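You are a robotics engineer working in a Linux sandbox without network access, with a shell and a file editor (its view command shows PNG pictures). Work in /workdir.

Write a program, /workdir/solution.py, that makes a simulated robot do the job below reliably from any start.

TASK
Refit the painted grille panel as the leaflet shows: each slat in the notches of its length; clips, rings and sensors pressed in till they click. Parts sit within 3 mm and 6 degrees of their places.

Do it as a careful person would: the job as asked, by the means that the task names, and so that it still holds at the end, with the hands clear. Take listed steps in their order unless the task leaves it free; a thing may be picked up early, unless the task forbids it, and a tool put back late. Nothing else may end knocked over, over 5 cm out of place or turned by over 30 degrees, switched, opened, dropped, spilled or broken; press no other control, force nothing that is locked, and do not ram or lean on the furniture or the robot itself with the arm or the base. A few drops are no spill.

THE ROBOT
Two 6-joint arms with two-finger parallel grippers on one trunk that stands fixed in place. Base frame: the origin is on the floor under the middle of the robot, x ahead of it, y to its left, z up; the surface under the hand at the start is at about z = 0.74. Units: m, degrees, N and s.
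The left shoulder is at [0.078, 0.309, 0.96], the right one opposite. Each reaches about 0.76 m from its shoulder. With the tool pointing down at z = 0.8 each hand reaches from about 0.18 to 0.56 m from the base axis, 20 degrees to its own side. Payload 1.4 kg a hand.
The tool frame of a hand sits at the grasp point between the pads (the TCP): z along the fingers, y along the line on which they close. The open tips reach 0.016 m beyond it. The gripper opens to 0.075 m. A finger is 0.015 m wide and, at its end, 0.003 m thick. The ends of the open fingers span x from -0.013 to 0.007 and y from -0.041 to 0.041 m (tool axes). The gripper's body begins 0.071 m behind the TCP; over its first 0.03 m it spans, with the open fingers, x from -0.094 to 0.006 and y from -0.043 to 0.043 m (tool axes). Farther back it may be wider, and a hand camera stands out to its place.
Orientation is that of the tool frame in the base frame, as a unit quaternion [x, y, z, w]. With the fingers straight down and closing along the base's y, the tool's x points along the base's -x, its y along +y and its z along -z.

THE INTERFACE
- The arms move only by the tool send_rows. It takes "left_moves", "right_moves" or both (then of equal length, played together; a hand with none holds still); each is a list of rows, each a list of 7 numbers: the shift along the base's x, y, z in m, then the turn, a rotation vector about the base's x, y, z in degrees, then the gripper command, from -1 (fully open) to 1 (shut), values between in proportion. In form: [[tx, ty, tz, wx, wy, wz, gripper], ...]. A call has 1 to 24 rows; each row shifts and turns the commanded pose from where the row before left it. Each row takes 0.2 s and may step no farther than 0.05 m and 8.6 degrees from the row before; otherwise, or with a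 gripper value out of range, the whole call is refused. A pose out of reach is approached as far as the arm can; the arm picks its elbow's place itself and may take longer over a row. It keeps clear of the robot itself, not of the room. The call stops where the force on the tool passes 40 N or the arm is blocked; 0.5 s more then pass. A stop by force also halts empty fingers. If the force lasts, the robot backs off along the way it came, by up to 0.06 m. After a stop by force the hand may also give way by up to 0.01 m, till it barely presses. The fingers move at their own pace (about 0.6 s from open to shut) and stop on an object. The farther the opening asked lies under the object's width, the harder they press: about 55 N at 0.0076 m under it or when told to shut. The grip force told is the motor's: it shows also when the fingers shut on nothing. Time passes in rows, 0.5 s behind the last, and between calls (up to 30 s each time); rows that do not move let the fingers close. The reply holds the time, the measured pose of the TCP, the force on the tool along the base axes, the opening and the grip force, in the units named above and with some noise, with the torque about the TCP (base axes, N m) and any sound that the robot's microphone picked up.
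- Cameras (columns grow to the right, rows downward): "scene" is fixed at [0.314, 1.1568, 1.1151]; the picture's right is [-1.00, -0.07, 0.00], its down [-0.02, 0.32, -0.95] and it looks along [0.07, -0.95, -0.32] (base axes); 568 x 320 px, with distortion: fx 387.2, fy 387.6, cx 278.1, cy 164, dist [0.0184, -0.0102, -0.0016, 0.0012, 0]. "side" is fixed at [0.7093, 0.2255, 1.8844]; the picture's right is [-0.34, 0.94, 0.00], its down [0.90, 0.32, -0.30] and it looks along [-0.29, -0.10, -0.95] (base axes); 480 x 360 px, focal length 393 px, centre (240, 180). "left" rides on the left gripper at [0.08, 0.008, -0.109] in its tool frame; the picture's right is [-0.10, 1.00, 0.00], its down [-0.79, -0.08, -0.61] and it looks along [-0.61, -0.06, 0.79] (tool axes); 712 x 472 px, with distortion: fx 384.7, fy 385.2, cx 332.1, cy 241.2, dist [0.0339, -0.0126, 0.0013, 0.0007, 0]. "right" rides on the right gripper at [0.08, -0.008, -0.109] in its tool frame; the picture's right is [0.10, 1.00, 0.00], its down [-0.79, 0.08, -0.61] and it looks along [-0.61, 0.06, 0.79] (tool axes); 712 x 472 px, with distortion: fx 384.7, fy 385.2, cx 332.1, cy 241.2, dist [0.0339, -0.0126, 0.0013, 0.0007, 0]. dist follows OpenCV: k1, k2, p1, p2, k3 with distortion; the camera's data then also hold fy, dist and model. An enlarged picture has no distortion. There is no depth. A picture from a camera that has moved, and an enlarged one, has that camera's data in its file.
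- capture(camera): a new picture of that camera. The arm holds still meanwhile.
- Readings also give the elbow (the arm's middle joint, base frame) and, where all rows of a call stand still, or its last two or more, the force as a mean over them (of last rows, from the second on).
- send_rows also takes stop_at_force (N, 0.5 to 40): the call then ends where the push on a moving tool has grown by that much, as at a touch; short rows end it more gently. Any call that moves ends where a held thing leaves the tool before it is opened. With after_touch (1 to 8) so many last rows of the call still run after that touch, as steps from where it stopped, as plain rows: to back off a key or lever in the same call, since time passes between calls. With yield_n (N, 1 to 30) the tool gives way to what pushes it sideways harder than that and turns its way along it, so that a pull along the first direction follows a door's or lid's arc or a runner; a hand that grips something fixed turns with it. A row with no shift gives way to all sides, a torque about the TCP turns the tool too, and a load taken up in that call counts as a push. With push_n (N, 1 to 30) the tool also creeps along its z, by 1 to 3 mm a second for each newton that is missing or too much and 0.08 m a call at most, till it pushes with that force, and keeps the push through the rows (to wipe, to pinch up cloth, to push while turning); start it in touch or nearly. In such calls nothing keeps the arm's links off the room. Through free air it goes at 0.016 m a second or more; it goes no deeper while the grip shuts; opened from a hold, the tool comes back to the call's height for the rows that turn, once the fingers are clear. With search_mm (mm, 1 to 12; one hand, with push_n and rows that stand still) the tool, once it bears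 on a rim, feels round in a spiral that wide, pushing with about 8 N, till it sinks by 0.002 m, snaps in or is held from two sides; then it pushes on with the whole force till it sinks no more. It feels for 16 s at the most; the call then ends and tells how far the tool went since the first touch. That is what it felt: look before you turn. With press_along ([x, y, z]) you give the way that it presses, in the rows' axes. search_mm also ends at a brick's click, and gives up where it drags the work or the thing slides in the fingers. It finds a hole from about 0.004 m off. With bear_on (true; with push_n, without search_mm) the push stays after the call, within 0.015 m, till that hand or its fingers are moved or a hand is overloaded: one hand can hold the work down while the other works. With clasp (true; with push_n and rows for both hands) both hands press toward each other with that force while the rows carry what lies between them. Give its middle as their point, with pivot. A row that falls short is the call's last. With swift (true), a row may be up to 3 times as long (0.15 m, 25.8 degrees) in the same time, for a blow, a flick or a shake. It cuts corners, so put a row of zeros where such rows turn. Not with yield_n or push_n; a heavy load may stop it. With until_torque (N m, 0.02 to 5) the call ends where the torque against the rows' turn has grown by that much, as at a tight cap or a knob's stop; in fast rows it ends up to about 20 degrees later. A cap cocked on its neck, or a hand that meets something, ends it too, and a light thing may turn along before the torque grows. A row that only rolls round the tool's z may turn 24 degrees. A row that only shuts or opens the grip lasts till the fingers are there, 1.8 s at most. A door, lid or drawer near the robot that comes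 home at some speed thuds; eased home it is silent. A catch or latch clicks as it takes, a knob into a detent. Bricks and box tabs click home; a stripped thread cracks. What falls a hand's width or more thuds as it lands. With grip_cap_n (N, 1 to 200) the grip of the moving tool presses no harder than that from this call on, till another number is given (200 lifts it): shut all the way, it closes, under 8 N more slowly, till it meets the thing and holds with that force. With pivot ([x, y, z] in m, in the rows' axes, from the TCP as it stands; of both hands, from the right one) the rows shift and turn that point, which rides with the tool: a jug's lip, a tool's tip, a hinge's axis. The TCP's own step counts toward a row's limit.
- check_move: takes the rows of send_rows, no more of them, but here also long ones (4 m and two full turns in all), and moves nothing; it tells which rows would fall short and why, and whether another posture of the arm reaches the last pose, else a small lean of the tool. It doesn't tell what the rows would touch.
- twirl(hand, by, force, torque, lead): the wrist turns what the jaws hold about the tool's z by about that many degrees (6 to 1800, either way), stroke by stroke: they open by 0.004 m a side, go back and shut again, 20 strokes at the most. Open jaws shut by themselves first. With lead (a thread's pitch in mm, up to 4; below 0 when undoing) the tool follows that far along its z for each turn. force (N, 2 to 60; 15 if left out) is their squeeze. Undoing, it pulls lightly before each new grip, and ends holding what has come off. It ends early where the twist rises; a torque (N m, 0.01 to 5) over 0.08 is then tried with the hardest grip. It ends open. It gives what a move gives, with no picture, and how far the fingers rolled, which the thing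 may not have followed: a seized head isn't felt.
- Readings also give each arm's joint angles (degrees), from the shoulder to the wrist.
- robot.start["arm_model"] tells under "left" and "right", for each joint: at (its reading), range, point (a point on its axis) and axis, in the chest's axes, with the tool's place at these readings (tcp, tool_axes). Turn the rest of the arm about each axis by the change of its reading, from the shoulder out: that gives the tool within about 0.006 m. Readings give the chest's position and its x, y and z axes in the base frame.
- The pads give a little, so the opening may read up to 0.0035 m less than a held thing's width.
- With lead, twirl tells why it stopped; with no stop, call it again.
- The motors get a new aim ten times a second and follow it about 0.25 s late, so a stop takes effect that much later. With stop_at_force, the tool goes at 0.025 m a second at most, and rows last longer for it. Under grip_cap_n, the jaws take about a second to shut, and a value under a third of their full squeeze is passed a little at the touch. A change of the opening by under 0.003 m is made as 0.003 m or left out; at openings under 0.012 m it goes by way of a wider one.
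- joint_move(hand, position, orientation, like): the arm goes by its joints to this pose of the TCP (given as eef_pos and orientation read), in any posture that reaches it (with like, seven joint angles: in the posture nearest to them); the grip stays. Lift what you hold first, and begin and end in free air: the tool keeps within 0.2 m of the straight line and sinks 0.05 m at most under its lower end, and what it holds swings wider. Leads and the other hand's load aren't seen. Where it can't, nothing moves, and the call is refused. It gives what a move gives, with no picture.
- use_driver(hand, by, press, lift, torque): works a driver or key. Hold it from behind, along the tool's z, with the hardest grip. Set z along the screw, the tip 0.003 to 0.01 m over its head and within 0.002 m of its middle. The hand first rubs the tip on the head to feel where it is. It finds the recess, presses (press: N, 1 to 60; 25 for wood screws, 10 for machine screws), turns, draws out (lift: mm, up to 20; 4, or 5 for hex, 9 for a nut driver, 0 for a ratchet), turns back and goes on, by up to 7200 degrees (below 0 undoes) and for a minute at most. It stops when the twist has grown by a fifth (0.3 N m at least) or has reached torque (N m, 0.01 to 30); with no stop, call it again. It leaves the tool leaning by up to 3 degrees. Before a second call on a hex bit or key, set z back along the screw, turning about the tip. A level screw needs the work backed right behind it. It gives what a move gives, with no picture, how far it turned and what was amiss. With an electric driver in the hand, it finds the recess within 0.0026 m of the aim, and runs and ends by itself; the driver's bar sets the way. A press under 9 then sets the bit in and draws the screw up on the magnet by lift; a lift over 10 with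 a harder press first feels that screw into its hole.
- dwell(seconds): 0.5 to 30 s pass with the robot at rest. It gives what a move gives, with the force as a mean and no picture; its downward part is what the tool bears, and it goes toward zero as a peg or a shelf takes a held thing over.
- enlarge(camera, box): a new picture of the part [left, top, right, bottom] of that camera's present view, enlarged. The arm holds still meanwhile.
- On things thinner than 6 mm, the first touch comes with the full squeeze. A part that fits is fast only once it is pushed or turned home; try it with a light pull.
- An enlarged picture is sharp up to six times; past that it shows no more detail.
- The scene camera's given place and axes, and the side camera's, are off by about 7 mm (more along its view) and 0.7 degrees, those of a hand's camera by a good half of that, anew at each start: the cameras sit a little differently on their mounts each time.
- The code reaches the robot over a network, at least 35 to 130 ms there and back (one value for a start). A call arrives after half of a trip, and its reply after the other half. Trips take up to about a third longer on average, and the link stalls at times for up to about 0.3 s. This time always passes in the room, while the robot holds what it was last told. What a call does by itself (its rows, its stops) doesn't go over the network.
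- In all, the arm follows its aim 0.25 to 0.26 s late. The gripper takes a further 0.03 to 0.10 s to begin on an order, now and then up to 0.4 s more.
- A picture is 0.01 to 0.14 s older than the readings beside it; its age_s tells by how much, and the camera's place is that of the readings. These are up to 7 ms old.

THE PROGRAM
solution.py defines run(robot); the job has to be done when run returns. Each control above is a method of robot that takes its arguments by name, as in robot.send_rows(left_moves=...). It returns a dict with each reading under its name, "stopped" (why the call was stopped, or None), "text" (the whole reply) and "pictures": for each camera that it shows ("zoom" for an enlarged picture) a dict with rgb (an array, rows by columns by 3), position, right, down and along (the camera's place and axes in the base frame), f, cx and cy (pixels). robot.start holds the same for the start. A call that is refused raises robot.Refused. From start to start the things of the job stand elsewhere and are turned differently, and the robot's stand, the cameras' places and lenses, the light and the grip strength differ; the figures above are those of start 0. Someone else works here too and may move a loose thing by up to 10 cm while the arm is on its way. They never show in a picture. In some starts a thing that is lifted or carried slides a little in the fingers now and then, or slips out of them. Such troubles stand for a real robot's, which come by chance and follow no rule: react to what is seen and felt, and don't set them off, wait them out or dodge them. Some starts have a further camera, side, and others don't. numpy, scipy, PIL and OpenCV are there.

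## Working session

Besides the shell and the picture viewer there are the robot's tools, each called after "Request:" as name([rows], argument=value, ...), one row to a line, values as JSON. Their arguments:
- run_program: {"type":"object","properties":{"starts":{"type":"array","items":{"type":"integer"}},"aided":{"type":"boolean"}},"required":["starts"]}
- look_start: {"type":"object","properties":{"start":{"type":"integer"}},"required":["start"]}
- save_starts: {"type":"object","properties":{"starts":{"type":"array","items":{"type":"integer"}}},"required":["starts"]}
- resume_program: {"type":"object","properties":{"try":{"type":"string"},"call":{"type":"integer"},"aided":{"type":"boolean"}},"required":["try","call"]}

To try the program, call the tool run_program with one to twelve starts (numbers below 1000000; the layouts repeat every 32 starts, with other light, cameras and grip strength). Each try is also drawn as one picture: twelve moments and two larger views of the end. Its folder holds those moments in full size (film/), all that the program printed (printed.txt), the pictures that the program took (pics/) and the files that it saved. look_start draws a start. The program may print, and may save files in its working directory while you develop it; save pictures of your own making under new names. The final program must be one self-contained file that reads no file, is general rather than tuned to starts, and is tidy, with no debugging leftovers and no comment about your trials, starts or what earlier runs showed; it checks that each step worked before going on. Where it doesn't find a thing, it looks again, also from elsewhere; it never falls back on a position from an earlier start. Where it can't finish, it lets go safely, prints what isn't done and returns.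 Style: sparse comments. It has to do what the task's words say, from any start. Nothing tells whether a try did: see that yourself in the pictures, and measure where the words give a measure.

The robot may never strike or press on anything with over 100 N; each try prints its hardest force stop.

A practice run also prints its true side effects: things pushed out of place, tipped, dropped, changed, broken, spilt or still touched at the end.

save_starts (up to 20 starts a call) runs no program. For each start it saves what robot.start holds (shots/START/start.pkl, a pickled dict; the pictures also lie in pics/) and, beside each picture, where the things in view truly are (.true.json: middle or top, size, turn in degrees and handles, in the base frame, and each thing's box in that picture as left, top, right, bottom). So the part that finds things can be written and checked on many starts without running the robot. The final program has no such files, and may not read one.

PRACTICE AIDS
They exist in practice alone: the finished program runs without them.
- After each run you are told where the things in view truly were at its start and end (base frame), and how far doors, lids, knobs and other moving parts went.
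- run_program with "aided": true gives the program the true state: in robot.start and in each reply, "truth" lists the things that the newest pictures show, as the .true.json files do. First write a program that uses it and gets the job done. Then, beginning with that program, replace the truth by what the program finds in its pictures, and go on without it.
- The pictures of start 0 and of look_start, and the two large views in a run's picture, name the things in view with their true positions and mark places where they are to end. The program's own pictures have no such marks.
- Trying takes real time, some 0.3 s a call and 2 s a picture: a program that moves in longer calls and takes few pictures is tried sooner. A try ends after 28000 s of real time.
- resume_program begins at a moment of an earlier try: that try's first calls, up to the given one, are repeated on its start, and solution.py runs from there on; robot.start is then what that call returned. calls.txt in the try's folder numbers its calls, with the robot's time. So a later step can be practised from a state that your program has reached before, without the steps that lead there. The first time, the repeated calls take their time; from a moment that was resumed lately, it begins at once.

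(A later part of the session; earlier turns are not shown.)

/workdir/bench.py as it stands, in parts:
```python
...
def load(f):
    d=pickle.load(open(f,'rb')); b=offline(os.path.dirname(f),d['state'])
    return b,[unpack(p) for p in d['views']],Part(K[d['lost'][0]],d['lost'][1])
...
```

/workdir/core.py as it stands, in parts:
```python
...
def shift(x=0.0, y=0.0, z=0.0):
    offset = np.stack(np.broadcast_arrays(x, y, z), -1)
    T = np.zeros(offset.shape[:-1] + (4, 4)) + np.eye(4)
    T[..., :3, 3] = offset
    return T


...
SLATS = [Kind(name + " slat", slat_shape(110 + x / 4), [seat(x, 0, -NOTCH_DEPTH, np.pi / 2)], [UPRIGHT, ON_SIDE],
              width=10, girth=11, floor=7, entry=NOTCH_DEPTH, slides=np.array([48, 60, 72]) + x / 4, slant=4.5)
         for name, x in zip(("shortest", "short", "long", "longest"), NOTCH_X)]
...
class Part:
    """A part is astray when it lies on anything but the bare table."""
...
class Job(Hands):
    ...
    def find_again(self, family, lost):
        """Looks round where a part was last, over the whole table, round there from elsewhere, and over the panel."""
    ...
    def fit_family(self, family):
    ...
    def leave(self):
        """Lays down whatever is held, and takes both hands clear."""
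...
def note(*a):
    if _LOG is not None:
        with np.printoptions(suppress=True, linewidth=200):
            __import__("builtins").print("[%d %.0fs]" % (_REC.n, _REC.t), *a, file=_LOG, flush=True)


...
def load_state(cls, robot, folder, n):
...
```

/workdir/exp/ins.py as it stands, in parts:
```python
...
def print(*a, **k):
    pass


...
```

```bash
cd /workdir && cat src/g_bench.py; cat exp/ins.py; cat build.py
```

```text
# ---------------------------------------------------------------- what is known of the bench

class Bench:
    """The arms, and all that their cameras have shown."""

    def __init__(self, robot):
        chest = frame(robot.start["chest axes"], robot.start["chest position"])
        self.robot = robot
        self.calibration = Calibration({side: Chain(robot.start["arm_model"][side], chest) for side in ("left", "right")})
        self.arms = [Arm(robot, side, self.calibration) for side in ("left", "right")]
        self.parts = []
        self.refuted = []
        self.parked = set()
        self.leaflet = None
        self.blocks = []
        self.fixed = None
        self.table = None
        self.surveyed = False
        self.greys = {arm.side: [] for arm in self.arms}

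    def from_base(self, T):
        return inv(self.calibration.panel()) @ T

    def fixtures(self):
        unknown = (box_shape((570, 950), (-250, 600), (740, 900)), self.from_base(np.eye(4)))
        return [(PANEL, np.eye(4)), (STAND, self.from_base(np.eye(4))), unknown if self.leaflet is None else (LEAFLET, self.leaflet)] + self.blocks

    def placed(self, but=None):
        return [(part.shape, part.T) for part in self.parts if part is not but]

    def relief(self, but=None):
        if not self.surveyed:
            return Relief(self.fixtures() + [(box_shape((-750, 650), (-900, 900), (-30, 50)), np.eye(4))])
        if self.fixed is None:
            self.fixed = Relief(self.fixtures())
        return Relief(self.placed(but), self.fixed)

    def outline_of(self, arm):
        points = hand_points(arm.opening if arm.load is None else arm.width, arm.mount[:3, 3])
        if arm.load is None:
            return points
        load = apply(arm.hold, arm.load.shape.points)
        return np.vstack([points, np.c_[load, np.zeros(len(load))]])

    def travel(self, arm, goal, opening=0.0):
        for other in self.arms:
            if other is not arm:
                self.park(other)
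        self.parked.discard(arm.side)
        self.follow(arm, goal, opening)

    def follow(self, arm, goal, opening=0.0):
        relief = self.relief(arm.load)
        if arm.load is None:
            depth = relief.depth(arm.tool[None], self.outline_of(arm), 2)[0]
            if depth > -3 * MM:
                arm.withdraw(raised(arm.tool, depth + 12 * MM))
            arm.opening = opening
        for _ in range(3):
            legs = route(arm, goal, self.outline_of(arm), relief)
            if legs is None:
                break
            stopped = arm.send(arm.steps(legs))
            arm.error = np.zeros(6)
            miss = gap(arm.tool, goal)
            note("travel", arm.side, (goal[:3, 3] / MM).round(), "miss", (miss[:3] / MM).round(1), (miss[3:] / DEG).round(1), stopped)
            if norm(miss[:3]) < 15 * MM and norm(miss[3:]) < 6 * DEG:
                return
            note("SHORT", stopped)
            if stopped not in (None, "out of reach"):
                arm.move(raised(arm.tool, 30 * MM))
        arm.failures.append(goal)
        raise Trouble("the hand finds no clear way")

    def park(self, arm):
        if arm.side not in self.parked:
            outward = np.sign(arm.chain.base[1])
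            self.follow(arm, self.calibration.tool(arm.side, np.array([55 * outward, -5, 95, 85, 0, 0]) * DEG))
            self.parked.add(arm.side)

    def look(self, arm):
        view = arm.look()
        if arm.load is not None:
            arm.load.T = arm.tool @ arm.hold
        view.located = self.locate(arm, view)
        self.greys[arm.side] += filter(None, [view.table_grey()])
        view.grey = np.median(self.greys[arm.side][-9:] or [view.grey])
        return view

    def locate(self, arm, view):
        """Finds the panel in a view, which tells where the hand truly is and sharpens the calibration."""
        laden, others = copy.copy(view), self.placed(arm.load)
        if arm.load is not None:
            laden.riders = view.riders + [(arm.load.shape, inv(arm.mount) @ arm.hold)]
        cov = self.calibration.doubt(arm.side, arm.q)
        doubt = np.sqrt(np.trace(cov[:3, :3])) + 0.3 * np.sqrt(np.trace(cov[3:, 3:]))
        if doubt > 12 * MM:
            share, start = sight_panel(view, span(12 * DEG if self.calibration.views else np.pi, 3 * DEG))
            note("paint", round(share, 2))
            if share < 0.12:
                return False
            start = refine([laden], PANEL, start, 4 * cov, view.eye, others, ((16, 8), (12, 6)), np.eye(4)).T
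            fit = pin_down([laden], PANEL, start, 4 * cov, view.eye, others, 0.8, np.eye(4), np.diag([3 * MM] * 3 + [0.7 * DEG] * 3) ** 2)
        else:
            fit = pin_down([laden], PANEL, np.eye(4), 4 * cov, view.eye, others, 0.8, guesses=2 * cov)
            if fit.count > 30 and fit.score < 0.85:
                cov = self.calibration.doubt(arm.side, arm.q, 0.8 * DEG)
                wider = pin_down([laden], PANEL, np.eye(4), 4 * cov, view.eye, others, guesses=cov)
                note("wider", round(fit.score, 2), fit.count, round(wider.score, 2), wider.count)
                fit = wider if wider.score > fit.score + 0.06 and wider.count > 30 else fit
        note("locate", arm.side, "doubt", round(doubt / MM, 1), "score", round(fit.score, 2), fit.count, "off", (gap(view.T, inv(fit.T) @ view.T) / UNITS).round(2))
        if fit.count < 16 or fit.score < 0.7 + 0.004 * max(50 - fit.count, 0):
            return False
        view.T = inv(fit.T) @ view.T
        self.calibration.add(arm.side, arm.q, view.T, fit.cov)
        arm.error = gap(self.calibration.tool(arm.side, arm.q), view.T @ inv(arm.mount))
        return True

    def view_of(self, targets, distance, arms=None, unlike=(), axis=(0, 0, 0), steep=False):
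        """A view of some points by the arm that has the best one, from another side (of axis) than the views in unlike."""
        for attempt in range(4):
            arm, T = self.viewpoint(np.reshape(targets, (-1, 3)), distance, arms or self.arms, unlike, axis, steep)
            try:
                self.travel(arm, T)
                return self.look(arm)
            except Trouble:
                if attempt == 3:
                    raise

    def viewpoint(self, targets, distance, arms, unlike, axis, steep):
        relief, options = self.relief(), []
        across = np.eye(3) - np.outer(axis, axis)
        for arm in arms:
            poses, cost = viewpoints(arm, targets, distance, self.outline_of(arm), relief)
            cameras = poses @ arm.mount
            cost += 30 * steep * (1 - unit(cameras[:, :3, 3] - targets.mean(0))[:, 2])
            for view in unlike:
                turned = np.linalg.norm(gap(view.T, cameras)[:, 3:], axis=1)
                parallax = np.arccos(np.clip(unit((cameras[:, :3, 3] - targets.mean(0)) @ across) @ unit((view.eye - targets.mean(0)) @ across), -1, 1))
                cost = cost + 5 * np.maximum(1 - turned / (70 * DEG), 0) + 6 * np.maximum(1 - parallax / (35 * DEG), 0)
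            options.append((cost.min() + 2 * (arm.side in self.parked), arm, poses[cost.argmin()]))
        cost, arm, T = min(options, key=lambda option: option[0])
        if not np.isfinite(cost):
            raise Trouble("no camera can be brought there")
        return arm, T

    def measure_mounts(self):
        for arm in self.arms:
            picture = self.robot.start["pictures"][arm.side]
            for _ in range(3):
                mount, score = fit_fingers([View(picture, arm.nominal_mount)], arm.width)
                note("fingers", arm.side, round(score, 2), (gap(arm.nominal_mount, mount)[:3] / MM).round(1))
                if score > 0.7:
                    self.calibration.mounts[arm.side] = mount
                    break
                arm.move(shift(0.03, 0, 0.01) @ arm.tool)
                picture = arm.picture()
            arm.grip(0)

    def find_panel(self):
        for x, y in ((0.48, 0.15), (0.48, 0.4), (0.48, -0.1), (0.33, 0.15), (0.6, 0.15)):
            view = self.view_of(self.from_base(shift(x, y, 0.76))[:3, 3], 0.38, self.arms[:1] if y > 0 else self.arms[1:])
            if view.located:
                return view
        raise Trouble("the panel can't be found")

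    def sweep(self, known):
        """Tool poses for each arm which, with the known views, show the whole table within reach."""
        x, y = grid(np.arange(0.18, 0.8, 0.03), np.arange(-0.51, 0.79, 0.03)).T
        cells = self.from_base(shift(x, y, 0.75))[np.hypot(x - 0.06, np.abs(y) - 0.3) < 0.76, :3, 3]
        relief = self.relief()
        cells = cells[Relief(self.fixtures()).height(cells) < TABLE + 10 * MM]
        wanted = np.ones(len(cells)) - sum(sharpness(view, view.T[None], cells)[0] for view in known)
        azimuth, out, z, yaw, tilt = grid(span(66 * DEG, 11 * DEG), (0.26, 0.34, 0.42, 0.48), (-0.03, 0.03, 0.08), span(108 * DEG, 27 * DEG), span(15 * DEG, 15 * DEG)).T
        options, gains = [], []
        for arm in self.arms:
            poses = self.from_base(shift(*arm.chain.base) @ spin(azimuth) @ shift(out, 0, z) @ tool_turn(yaw, tilt))
            poses = poses[strain(arm, poses) < 1]
            poses = poses[relief.depth(poses, self.outline_of(arm), 3) < -20 * MM]
            options += [(arm, T) for T in poses]
            sample = arm.view(arm.lens)
            gains += [sharpness(sample, batch @ arm.mount, cells) for batch in batches(poses, 200)]
        gains, chosen = np.vstack(gains), []
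        while len(chosen) < 20:
            worth = np.minimum(gains, np.maximum(wanted, 0)) @ np.maximum(wanted, 0)
            if worth.max() < 2:
                break
            chosen.append(options[worth.argmax()])
            wanted = wanted - gains[worth.argmax()]
        return chosen

    def calibrate(self, arm):
        near = np.sign(arm.base[1]) * (0.05 if arm.side == "left" else 0.14)
        views = []
        while sum(view.located for view in views) < 4 and len(views) < 8:
            views.append(self.view_of((0, near, 0), (0.33, 0.3, 0.24, 0.3)[len(views) % 4], [arm], views))
        return views

    def look_ahead(self, arm):
        """Views of the far side of the table, till one shows the leaflet."""
        views = []
        for aside, tilt in ((0, 15), (0.05, 25), (-0.05, 8)):
            self.travel(arm, self.from_base(shift(0.42, self.calibration.values[1] + aside, 0.93) @ tool_turn(0, tilt * DEG)))
            views.append(self.look(arm))
            self.leaflet = find_leaflet(views[-1])
            if self.leaflet is not None:
                break
        return views

    def visit(self, arm, poses):
        views = []
        while poses:
            apart = np.abs(self.calibration.angles(arm.side, np.array(poses))[0] - arm.q).max(1)
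            with contextlib.suppress(Trouble):
                self.travel(arm, poses.pop(apart.argmin()))
                views.append(self.look(arm))
        return views

    def survey(self):
        self.measure_mounts()
        self.scan([self.find_panel()] + self.calibrate(self.arms[0]) + self.look_ahead(self.arms[0]))
        sure = [part.corners[:, :2] for part in self.parts if part.score > 0.7]
        self.table = ConvexHull(np.vstack(sure + [PANEL.hull[:, :2]])).equations

    def scan(self, views, fallen=()):
        """Adds to some views till they show the whole table, and takes stock of what lies on it."""
        stations = self.sweep(views)
        for arm in self.arms:
            if sum(side == arm.side for side, *_ in self.calibration.views) < 3:
                views += self.calibrate(arm)
            views += self.visit(arm, [T for owner, T in stations if owner is arm])
        for view in views:
            if not view.located:
                view.T = self.calibration.tool(*view.source) @ self.calibration.mount(view.source[0])
        corners = self.from_base(shift(*grid((0.15, 0.8), (-0.53, 0.8), [0]).T))[:, :2, 3]
        self.blocks, self.fixed = [], None
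        evidence = Evidence(views, corners.min(0), corners.max(0), TABLE, self.fixtures())
        self.blocks = evidence.blocks()
        for part in self.parts:
            part.score *= 1 if part.astray else 0.6
        self.take_stock(find_parts(views, evidence, [family for family in FAMILIES if self.lacking(family)], self.fixtures(), fallen))
        self.surveyed = True
        keep("survey%d" % _REC.n, dict(views=[pack(v) for v in views], values=self.calibration.values, mounts=self.calibration.mounts))

    def lacking(self, family):
        return sum(len(kind.seats) for kind in family) - sum(part.kind in family and part.seat is not None for part in self.parts)

    def loose(self, family):
        return [part for part in self.parts if part.kind in family and part.seat is None]

    def take_stock(self, found):
        """Adds newly seen parts, and keeps the surest of each family. What a close look has refuted counts for less."""
        for part in found:
            alike = [other for other in self.refuted if other.kind.width == part.kind.width and abs(other.T[2, 2] - part.T[2, 2]) < 0.5]
            part.score *= 0.6 ** sum(overlap(part, other) > 0.6 for other in alike)
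        seated = [part for part in self.parts if part.seat is not None]
        loose = distinct(found + self.loose(KINDS))
        self.parts = seated + [part for family in FAMILIES for part in [part for part in loose if part.kind in family][:self.lacking(family)]]
        note("stock", [(part.kind.name[:9], round(float(part.score), 2), *(part.middle[:2] / MM).round().astype(int).tolist()) for part in self.loose(KINDS)])
START = int(_os.getcwd().split("start")[-1]) if "start" in _os.getcwd() else 0


def print(*a, **k):
    pass


class Tester(Job):
    rng = np.random.default_rng(START)
    bias = np.zeros(3)

    def present(self, arm, place, posed, dip=0):
        target = super().present(arm, place, posed, dip)
        note("BIAS", (self.bias / MM).round(1), attitude(target @ inv(arm.hold)))
        target, self.bias = target @ shift(*self.bias), np.zeros(3)
        return target

    def lay_in(self, arm, seat):
        kind = arm.load.kind
        for trial in range(3 if kind in SLATS else 6):
            self.bias = self.rng.uniform(-1, 1, 3) * ((3.5, 1.5, 1.5) if kind in SLATS else (2.5, 1.8, 1.5)) * MM
            super().lay_in(arm, seat)
            arm.withdraw(raised(arm.tool, kind.entry + 8 * MM))
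        super().lay_in(arm, seat)


def run(robot):
    robot = begin(robot)
    job = Tester(robot)
    try:
        job.survey()
        save_state(job)
        for family in FAMILIES[:3]:
            try:
                job.fit_family(family)
            except Trouble as trouble:
                note("FAILED", trouble)
                job.leave()
    except Exception:
        note(_tb.format_exc())
    job.leave()
"""build.py [exp.py | final]: core.py for offline use; solution.py = core + harness + experiment, or the final program."""
import glob,sys,re
src=''.join(open(f).read() for f in sorted(glob.glob('/workdir/src/[a-z]_*.py')))
dev=src+open('/workdir/harness.py').read()
open('/workdir/core.py','w').write(dev)
if 'final' in sys.argv:
    out=''.join(l for l in src.splitlines(True) if not re.match(r'\s*(note|keep)\(',l) and not l.rstrip().endswith('# dev'))
    compile(out,'solution.py','exec')
    open('/workdir/solution.py','w').write(out)
elif len(sys.argv)>1:
    open('/workdir/solution.py','w').write(dev+'\n\n'+open(sys.argv[1]).read())
```

```bash
cd /workdir && python3 build.py && ls runs && ls runs/014_start3207 | head -50 && cat lg.sh && W=200 ./lg.sh 014_start3207 55 110 | head -80
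```

```text
002_start0
004_start0
005_start0
006_start0
006_start1
006_start7
007_start0
008_start0
009_start1
010_start0
010_start1
010_start2
010_start3
010_start4
010_start5
010_start6
010_start7
011_start0
011_start1
012_start0
012_start1
013_start0
013_start1
013_start2
013_start3
014_start0
014_start1
014_start3206
014_start3207
014_start3208
014_start3209
014_start4
014_start5
015_start10
015_start11
015_start12
015_start34
015_start35
015_start39
calls.pkl
calls.txt
film
film.png
hold100.pkl
hold1012.pkl
hold1014.pkl
hold102.pkl
hold1040.pkl
hold1042.pkl
hold1068.pkl
hold1086.pkl
hold1088.pkl
hold1120.pkl
hold1137.pkl
hold126.pkl
hold286.pkl
hold303.pkl
hold338.pkl
hold356.pkl
hold358.pkl
hold360.pkl
hold362.pkl
hold364.pkl
hold397.pkl
hold399.pkl
hold401.pkl
hold403.pkl
hold405.pkl
hold414.pkl
hold416.pkl
hold449.pkl
hold451.pkl
hold453.pkl
hold455.pkl
hold457.pkl
hold470.pkl
hold472.pkl
hold503.pkl
hold505.pkl
hold537.pkl
hold539.pkl
hold551.pkl
hold561.pkl
hold592.pkl
hold594.pkl
hold61.pkl
hold627.pkl
hold630.pkl
hold643.pkl
#!/bin/bash
# lg.sh run from to [pattern to drop]
awk -v a=$2 -v b=$3 '{ if (match($0,/^\[[0-9]+/)) n=substr($0,2,RLENGTH-1)+0; if (n>=a && n<=b) print }' runs/$1/log.txt | grep -v -E "${4:-travel|locate|paint}" | sed -E 's/np.float64//g; s/array//g; s/ +/ /g; s/\[ /[/g; s/ \]/]/g; s/\. /.0 /g' | cut -c1-${W:-200}
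[55 100s] spot longest slat 0.74 (0.74, 1.0, 147) moved [-0.7 0.1 -0.2] True
[55 100s] take left longest slat cost 1.6 tilt (12, 0, -92) miss [1.7 -1.8 -2.4 -0.3 -0.1 -0.9]
[58 103s] at part [-0.8 0.3 -0.2 -0.1 0.4 -0.3]
[59 104s] gripped 9.4
[61 105s] hold 0.88 62 [-0.3 0.3 0.5 0.6 -0.3 -0.3] width 9.4 True
[61 105s] truth-est [8.8 -11.3 -0.6] z 0.774 tilt 0 est 0.8 yaw -1.8
[63 109s] DROPPED longest slat 9 11 [42.0 -4.0 39.]
[63 109s] TROUBLE a longest slat was dropped on purpose
[63 109s] truth-est [-2.5 16.2 -34.3] z 0.774 tilt 5 est 2.5 yaw 4.6
[69 118s] found []
[69 118s] stock [('shortest ', 0.84, -183, -138), ('long slat', 0.83, -222, -126), ('short sla', 0.8, -182, 147), ('side trim', 0.88, -183, 372), ('side trim', 0.77, -146, -339), ('push clip', 0.96, 1
[69 118s] PRETEND longest slat
[69 118s] stock [('shortest ', 0.84, -183, -138), ('long slat', 0.83, -222, -126), ('short sla', 0.8, -182, 147), ('side trim', 0.88, -183, 372), ('side trim', 0.77, -146, -339), ('push clip', 0.96, 1
[71 129s] identify [('shortest slat', (0.51), (1.0)), ('short slat', (0.06), (1.0)), ('long slat', 0.0, 0.0)]
[71 129s] costs [[1.4]] 0 0 0
[71 129s] take left shortest slat cost 1.4 tilt (0, -1, -91) miss [24.0 50.1 -99.7 -16.8 13.0 68.7]
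[73 132s] spot shortest slat 0.54 (0.54, 1.0, 93) moved [1.5 1.3 -0.] True
[73 132s] take left shortest slat cost 1.4 tilt (0, -1, -91) miss [-0.6 -1.9 -0.8 -0.4 0.9 0.5]
[78 137s] at part [-0.5 0.6 -0.6 0.1 0.1 -0.2]
[79 138s] gripped 9.6
[81 139s] hold 0.83 52 [-0.6 0.1 0.0 0.5 0.0 -0.5] width 9.6 True
[81 139s] truth-est [1.3 -9.3 -0.5] z 0.774 tilt 1 est 1.9 yaw -2.7
[83 142s] DROPPED shortest slat 7 10 [-41.0 -1.0 37.]
[83 142s] TROUBLE a shortest slat was dropped on purpose
[83 142s] truth-est [-63.3 -62.1 -62.2] z 0.745 tilt 90 est 2.5 yaw 0.0
[89 152s] found [('shortest ', False, 0.81, (0.81, 1.0, 99), [-111.0, -49.0, -25.0], 90), ('shortest ', False, 0.47, (0.47, 1.0, 91), [-127.0, -49.0, -25.0], 90), ('longest s', False, 0.4, (0.45, 1.0,
[89 152s] stock [('long slat', 0.83, -222, -126), ('shortest ', 0.81, -111, -49), ('short sla', 0.8, -182, 147), ('side trim', 0.88, -183, 372), ('side trim', 0.77, -146, -339), ('push clip', 0.96, 13
[91 160s] identify [('long slat', 0.75, (1.0)), ('shortest slat', 0.67, (1.0)), ('short slat', 0.66, (1.0))]
[91 160s] costs [[0.4]] 0 0 0
[91 160s] take left long slat cost 0.4 tilt (0, 0, -95) miss [-0.9 53.7 -102.8 -6.9 -7.9 -107.5]
[93 165s] spot long slat 0.6 (0.6, 1.0, 80) moved [-1.1 -2.7 -0.1] False
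[93 165s] take left long slat cost 0.4 tilt (0, -1, -95) miss [0.5 -2.5 -0.6 -0.4 -0.0 0.1]
[97 169s] at part [-0.1 0.2 -0.2 0.1 -0.1 0.1]
[98 170s] gripped 9.4
[100 171s] hold 0.75 51 [0.0 0.2 0.1 -0.0 -0.1 -0.3] width 9.4 False
[100 171s] truth-est [3.1 -5.6 -0.5] z 0.773 tilt 1 est 1.1 yaw -1.9
[100 171s] put 0.2 (0, 0, -90)
[100 171s] present miss [230.7 126.2 16.3 -2.7 -0.6 5.]
[102 174s] hold 0.66 28 [-0.7 0.0 -0.0 0.1 0.0 0.1] width 9.4 True
[102 174s] truth-est [5.5 -13.7 2.1] z 0.793 tilt 2 est 2.2 yaw -1.9
[102 174s] present miss [0.8 -0.2 -0.6 -0.4 -0.2 -0.1]
[108 187s] HEIGHT long slat -1.7 [0.0 -0.6 -1.9 0.1 0.2 0.1] [3.5 -1.2 4.5]
[108 187s] truth-est [5.9 -13.2 2.9] z 0.771 tilt 1 est 0.5 yaw -1.9
```

```bash
cd /workdir && cat src/h_grasp.py
```

```text
# ---------------------------------------------------------------- choosing how to hold a part

TIP_CORNERS = np.array([(6.3, 0, 16), (-7.3, 0, 16)]) * MM
PADS = np.array([-0.5, 0, 12]) * MM
DETOUR = 9.0
BACK_OFF = 90 * MM


def pinches(tilt):
    """Tool poses for these tilts, with the lowest part of the pads at the origin."""
    G = tool_turn(0.0, tilt)
    across = -0.5 + 5.3 * np.sin(np.clip(1.8 * tilt, -np.pi / 2, np.pi / 2))
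    G[:, 0, 3] = -(G[:, 0, 0] * across + G[:, 0, 2] * 16) * MM
    G[:, 2, 3] = -apply(G, TIP_CORNERS)[..., 2].min(1)
    return G


@functools.lru_cache(None)
def grips(kind):
    """Ways to hold a part: the tool's poses in its frame, and what each costs. The steep ones suit a part that isn't upright."""
    tilts = np.r_[np.arange(-54, 61, 3), -144, -132, -90, -72, 72, 90, 108, 120, 129, 135, 141, 147, 156] if kind.round else np.arange(-36, 55, 6)
    tilt, slide = grid(tilts * DEG, kind.slides).T
    G = shift(-slide, 0, kind.floor) @ pinches(tilt)
    steep = np.abs(tilt) > 65 * DEG
    G[steep, :3, 3] = kind.girth * UP - G[steep, :3, :3] @ PADS
    return G, ((np.abs(tilt) - steep * np.pi / 2) / (40 * DEG)) ** 2 + np.abs(slide - kind.slides[0]) / (40 * MM) + 2.5 * (tilt < -25 * DEG)


def stances(kind, T, G, leans=(0,), twists=(0,)):
    """Tool poses that hold a part at T in each way G: from all its like sides, leaning and twisted by these degrees."""
    if kind.round and np.abs(T[..., 2, 2]).min() > 0.9:
        sides, leans, twists = np.arange(36) * 10, (0,), (0,)
    else:
        sides = (0, 180)
        T = T @ spin(np.arctan2(T[..., 2, 1], T[..., 2, 0])) if kind.round else T
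    side, lean, twist = grid(sides, leans, twists).T * DEG
    poses = T[..., None, None, :, :] @ spin(side) @ G[:, None]
    if lean.any() or twist.any():
        pads = shift(*np.moveaxis(apply(poses, PADS), -1, 0))
        level = pads @ spin(np.arctan2(poses[..., 1, 1], poses[..., 0, 1]))
        poses = level @ spin(twist) @ turn(1, lean) @ inv(level) @ poses
    return poses, np.abs(lean) / (5 * DEG) + np.abs(twist) / (6 * DEG)


def berth(arm, poses, opening, relief):
    """What it costs to have the hand at these poses; infinite where it can't be."""
    flat, points = poses.reshape(-1, 4, 4), hand_points(opening, arm.mount[:3, 3])
    cost = strain(arm, flat)
    for level, price in ((0, np.inf), (1, 4.0), (2, 1.0), (3, 0.2)):
        open_ = np.isfinite(cost)
        cost[open_] += np.where(relief.depth(flat[open_], points, level) > -0.8 * MM, price, 0)
    open_ = np.isfinite(cost)
    cost[open_] += 0.3 * strain(arm, shift(0, 0, 35 * MM) @ flat[open_])
    return (cost + misgivings(arm, flat)).reshape(poses.shape[:-2])


def best_of(cost, *others):
    """The least cost along the last axis, and what goes with it."""
    k = tuple(np.indices(cost.shape[:-1])) + (cost.argmin(-1),)
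    return cost[k], *(other[k] for other in others)


def takings(arm, kind, T, G, relief, loose=True):
    """For a part at T and each way G: the cost, pose and opening at which the arm takes it best."""
    ways = [(6, span(32 * loose, 8), (0,))]
    if loose and not kind.round:
        ways.append((13, span(24, 12), (-45, -30, -15, 15, 30, 45)))
    options = []
    for margin, leans, twists in ways:
        opening = min(kind.width + 2 * margin * MM, OPEN)
        poses, cost = stances(kind, T, G, leans, twists)
        tips = hand_points(opening, np.zeros(3))
        foot = apply(T, kind.shape.hull)[..., 2].min(-1)[..., None, None]
        rise = np.maximum(foot + 2.4 * MM - apply(poses, tips[tips[:, 2] > 15 * MM, :3])[..., 2].min(-1), 0)
        poses[..., 2, 3] += rise
        cost = cost + np.where(rise > 5 * MM, np.inf, rise / (2 * MM)) + berth(arm, poses, opening, relief) + (margin > 6)
        options.append((cost, poses, np.full(cost.shape, opening)))
    return best_of(*(np.concatenate(column, T.ndim - 1) for column in zip(*options)))


def seizings(arm, part, relief):
    """Grips from above that will lift a part however it lies: their costs, poses and openings."""
    kind = part.kind
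    yaws = np.arange(36) * 10 * DEG if kind.round else heading(part.T[:3, 0]) + np.array([0, np.pi])
    slides, depths = np.unique(np.r_[kind.slides, 0, -kind.slides]), np.array([7, 4, 2, 0]) * MM
    slide, yaw, tilt, lean, depth = grid(slides, yaws, span(57 * DEG, 3 * DEG), span(24 * DEG, 8 * DEG), depths).T
    middles, facing = apply(part.T, np.c_[slide, 0 * slide, 0 * slide + kind.girth]), spin(yaw) @ turn(0, lean)
    across = facing[:, :3, 1]
    extents = across @ part.corners.T - (across * middles).sum(1)[:, None]
    middles += across * (extents.min(1) + extents.max(1))[:, None] / 2
    middles[:, 2] = np.maximum(middles[:, 2] - depth, part.corners[:, 2].min() + 2.4 * MM)
    poses, widths = shift(*middles.T) @ facing @ pinches(tilt), np.ptp(extents, axis=1)
    openings = np.minimum(np.round(widths / (3 * MM) + 4) * 3 * MM, OPEN)
    cost = (tilt / (40 * DEG)) ** 2 + np.abs(lean) / (8 * DEG) + (widths - widths.min()) / (3 * MM) + (7 * MM - depth) / (2 * MM)
    cost += np.abs(np.abs(slide) - kind.slides[0]) / (20 * MM)
    for opening in np.unique(openings):
        cost[openings == opening] += berth(arm, poses[openings == opening], opening, relief)
    return cost, poses, openings


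def dipped(poses, degrees):
    return poses @ shift(*PADS) @ turn(1, -degrees * DEG) @ shift(*-PADS)


def puttings(arm, kind, T, G, relief, dips=(0,)):
    """For each way G that a part is held: the cost and pose at which the arm puts it at T best, dipped by such degrees."""
    poses, cost = stances(kind, T, G, span(6, 2))
    poses = np.concatenate([dipped(poses, dip) for dip in dips], -3)
    cost = np.concatenate([4 * cost + abs(dip) for dip in dips])
    room = berth(arm, poses, kind.width + 4 * MM, relief)
    if kind.slant:
        room = np.maximum(room, berth(arm, raised(dipped(poses, kind.slant), 4 * MM), kind.width, relief))
    return best_of(cost + room, poses)


def pushings(arm, part, relief):
    """The cost and pose at which the arm's fingertips bear best on a part's top, and their opening."""
    opening = 45 * MM if part.kind is RING else 0.0
    tilt = np.arange(-15, 36, 5) * DEG
    G = tool_turn(0.0, tilt)
    G[:, 0, 3] = -(G[:, 0, 0] * (-0.5 + np.clip(tilt / (2 * DEG), -5, 5)) + G[:, 0, 2] * 16) * MM
    G[:, 2, 3] = part.shape.hull[:, 2].max() - apply(G, TIP_CORNERS)[..., 2].min(1)
    poses = stances(part.kind, part.T, G)[0]
    cost = berth(arm, poses, opening, relief) + (tilt[:, None] / (15 * DEG)) ** 2
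    return *best_of(cost.ravel(), poses.reshape(-1, 4, 4)), opening


def squared(kind, hold):
    """A part's pose in the tool frame once the pads have centred it and turned it square to them."""
    if kind.round:
        R = turn_onto(hold[:3, 2], hold[:3, 2] * (1, 0, 1))
    else:
        face = hold[:3, 1 + np.abs(hold[1, 1:3]).argmax()]
        R = turn_onto(face, face * (0, 1, 0))
    hold = shift(*PADS) @ pose(R) @ shift(*-PADS) @ hold
    hold = hold @ spin(np.arctan2(-hold[1, 0], hold[1, 1]) if kind.round else np.pi * (hold[0, 0] > 0))
    return shift(0, -apply(hold, kind.shape.middle)[1], 0) @ hold


def meeting(giver, taker, relief):
    """Where one hand passes its part to the other: the giver's pose, and the taker's grip in the part's frame."""
    kind, width = giver.load.kind, giver.load.kind.width + 24 * MM
    G, own = grips(kind)
    sides = np.arange(0, 360, 30 if kind.round else 180) * DEG
    plain = np.abs(np.arctan2(-G[:, 2, 0], -G[:, 2, 2]) - 9 * DEG) < 34 * DEG
    G, own = (spin(sides)[:, None] @ G[plain]).reshape(-1, 4, 4), np.tile(own[plain], len(sides))
    giving, taking = hand_points(giver.width + 14 * MM, giver.mount[:3, 3]), hand_points(width, taker.mount[:3, 3])
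    apart = np.array([(cdist(apply(giver.hold @ grip, taking[:, :3]), giving[:, :3]) - 12 * MM * (taking[:, 3:] + giving[:, 3])).min() for grip in G])
    own = own + np.maximum(50 * MM - apart, 0) / (5 * MM)
    best = [k for k in np.argsort(own)[:30] if apart[k] > 15 * MM]
    x, y, z, yaw, tilt, lean = grid((0.33, 0.42), span(0.14, 0.07), (0.89, 0.96), np.arange(18) * 20 * DEG, span(90 * DEG, 15 * DEG), span(75 * DEG, 15 * DEG)).T
    poses = inv(giver.calibration.panel()) @ shift(x, y, z) @ tool_turn(yaw, tilt, lean)
    poses = poses[strain(giver, poses) < 1]
    poses = poses[strain(giver, poses @ shift(0, 0, -BACK_OFF / 2)) < 1]
    poses = poses[relief.depth(poses, giving, 3) < -30 * MM]
    options = [(np.inf, None, None)]
    for k in best:
        others = poses @ giver.hold @ G[k]
        cost = own[k] + strain(giver, poses) + strain(taker, others) + strain(taker, others @ shift(0, 0, -BACK_OFF))
        elbows = [arm.chain.joints(arm.calibration.angles(arm.side, T)[0]) for arm, T in ((giver, poses), (taker, others))]
        room = (elbows[0] - elbows[1])[..., 1].min(1) if giver.side == "left" else (elbows[1] - elbows[0])[..., 1].min(1)
        cost += np.where(room < 0.14, np.inf, np.maximum(0.26 - room, 0) / 0.03) + misgivings(giver, poses)
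        cost[np.isfinite(cost)] += np.where(relief.depth(others[np.isfinite(cost)], taking, 3) > -30 * MM, np.inf, 0)
        options.append((cost.min(), poses[cost.argmin()], G[k]))
    return min(options, key=lambda option: option[0])
```

```bash
cd /workdir && sed -n 80,86p runs/014_start3207/calls.txt | cut -c1-150; cat > exp/res1.py <<'EOF'
def run(robot):
    job = load_state(Job, robot, "/workdir/runs/014_start3207", 83)
    job.parts = [p for p in job.parts if p.seat is None]
    try:
        kind = [k for k in SLATS if k.name == "shortest slat"][0]
        job.find_again(SLATS, Part(kind, shift(-0.041, -0.001, 0.037)))
        job.fit_family(SLATS)
    except Exception:
        note(_tb.format_exc())
        print("EXC")
    job.leave()
EOF
python3 build.py exp/res1.py && python3 - <<'EOF'
import pickle
s=pickle.load(open('/workdir/runs/014_start3207/state83.pkl','rb'))
print([(p[0],p[2],p[3]) for p in s['parts']]); print(s['arms'][0].keys(), s['parked'])
EOF
```

```text
80 139.0 s send_rows
81 139.0 s capture
82 141.3 s send_rows
83 142.1 s send_rows
84 144.3 s send_rows
85 144.4 s capture
86 147.7 s send_rows
[('longest slat', 1.0, 0), ('long slat', 0.8290984630584717, None), ('short slat', 0.8004293441772461, None), ('side trim', 0.8776016235351562, None), ('side trim', 0.7720816135406494, None), ('push clip', 0.957909882068634, None), ('push clip', 0.9123980402946472, None), ('push clip', 0.8882851004600525, None), ('push clip', 0.8683106899261475, None), ('fog light', 0.8727268576622009, None), ('fog light', 0.842117428779602, None), ('fog light ring', 0.7955347895622253, None), ('fog light ring', 0.7593292593955994, None), ('parking sensor', 0.8906383514404297, None), ('parking sensor', 0.8800160884857178, None)]
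dict_keys(['opening', 'error', 'hold', 'origin', 'read', 'width', 'load']) {'right'}
```

Request:
resume_program(try="014_start3207", call=83, aided=true)

```text
start 3207: the program ran to its end; ended at 1901 s after 709 calls; force stops 0; side effects: none; picture: runs/016_start3207/film.png
truly, at the start (base frame, m): shortest slat middle [0.347, -0.038, 0.751], turned -90.0 degrees; short slat middle [0.347, 0.247, 0.751], turned -83.0 degrees; long slat middle [0.309, -0.026, 0.751], turned -95.0 degrees; longest slat middle [0.406, 0.229, 0.751], turned -92.0 degrees; side trim middle [0.347, 0.466, 0.748], turned 165.0 degrees; fog light middle [0.498, 0.536, 0.757], turned -85.0 degrees; side trim middle [0.384, -0.238, 0.748], turned 173.0 degrees; fog light middle [0.67, -0.026, 0.757], turned 94.0 degrees; fog light ring middle [0.664, 0.199, 0.747], turned -87.0 degrees; fog light ring middle [0.493, -0.387, 0.747], turned 164.0 degrees; parking sensor middle [0.636, 0.562, 0.753], turned -128.0 degrees; parking sensor middle [0.654, 0.314, 0.753], turned 33.0 degrees; push clip middle [0.607, -0.244, 0.749], turned 176.0 degrees; push clip middle [0.663, -0.084, 0.749], turned -140.0 degrees; push clip middle [0.579, -0.147, 0.75], turned -50.0 degrees; push clip middle [0.5, -0.23, 0.749], turned 134.0 degrees
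truly, at the end (base frame, m): shortest slat middle [0.42, 0.051, 0.745], turned -88.0 degrees; short slat middle [0.518, 0.1, 0.771], turned -90.0 degrees; long slat middle [0.544, 0.102, 0.771], turned -90.0 degrees; longest slat middle [0.563, 0.129, 0.768], turned -89.0 degrees; side trim middle [0.347, 0.466, 0.748], turned 165.0 degrees; fog light middle [0.498, 0.536, 0.757], turned -85.0 degrees; side trim middle [0.384, -0.238, 0.748], turned 173.0 degrees; fog light middle [0.67, -0.026, 0.757], turned 94.0 degrees; fog light ring middle [0.664, 0.199, 0.747], turned -87.0 degrees; fog light ring middle [0.493, -0.387, 0.747], turned 164.0 degrees; parking sensor middle [0.636, 0.562, 0.753], turned -128.0 degrees; parking sensor middle [0.654, 0.314, 0.753], turned 33.0 degrees; push clip middle [0.607, -0.244, 0.749], turned 176.0 degrees; push clip middle [0.663, -0.084, 0.749], turned -140.0 degrees; push clip middle [0.579, -0.147, 0.75], turned -50.0 degrees; push clip middle [0.5, -0.23, 0.749], turned 134.0 degrees
Trying again: a shortest slat isn't where it was.
Trying again: a shortest slat lies where it can't be taken.
Trying again: a shortest slat lies where it can't be taken.
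Trying again: a shortest slat isn't where it was.
Trying again: a shortest slat isn't where it was.
Trying again: a shortest slat isn't where it was.
Trying again: a shortest slat wasn't gripped.
Trying again: a shortest slat wasn't gripped.
Trying again: a shortest slat wasn't gripped.
Trying again: a shortest slat wasn't gripped.
Trying again: a shortest slat lies where it can't be taken.
Trying again: a shortest slat isn't where it was.
Trying again: a shortest slat can't be reached as planned.
Trying again: a shortest slat isn't where it was.
Trying again: a longest slat isn't where it was.
Trying again: a longest slat isn't where it was.
Trying again: a shortest slat lies where it can't be taken.
Trying again: a longest slat isn't where it was.
Trying again: a long slat isn't where it was.
Trying again: a shortest slat isn't where it was.
Trying again: a shortest slat isn't where it was.
Trying again: a shortest slat isn't where it was.
EXC
```

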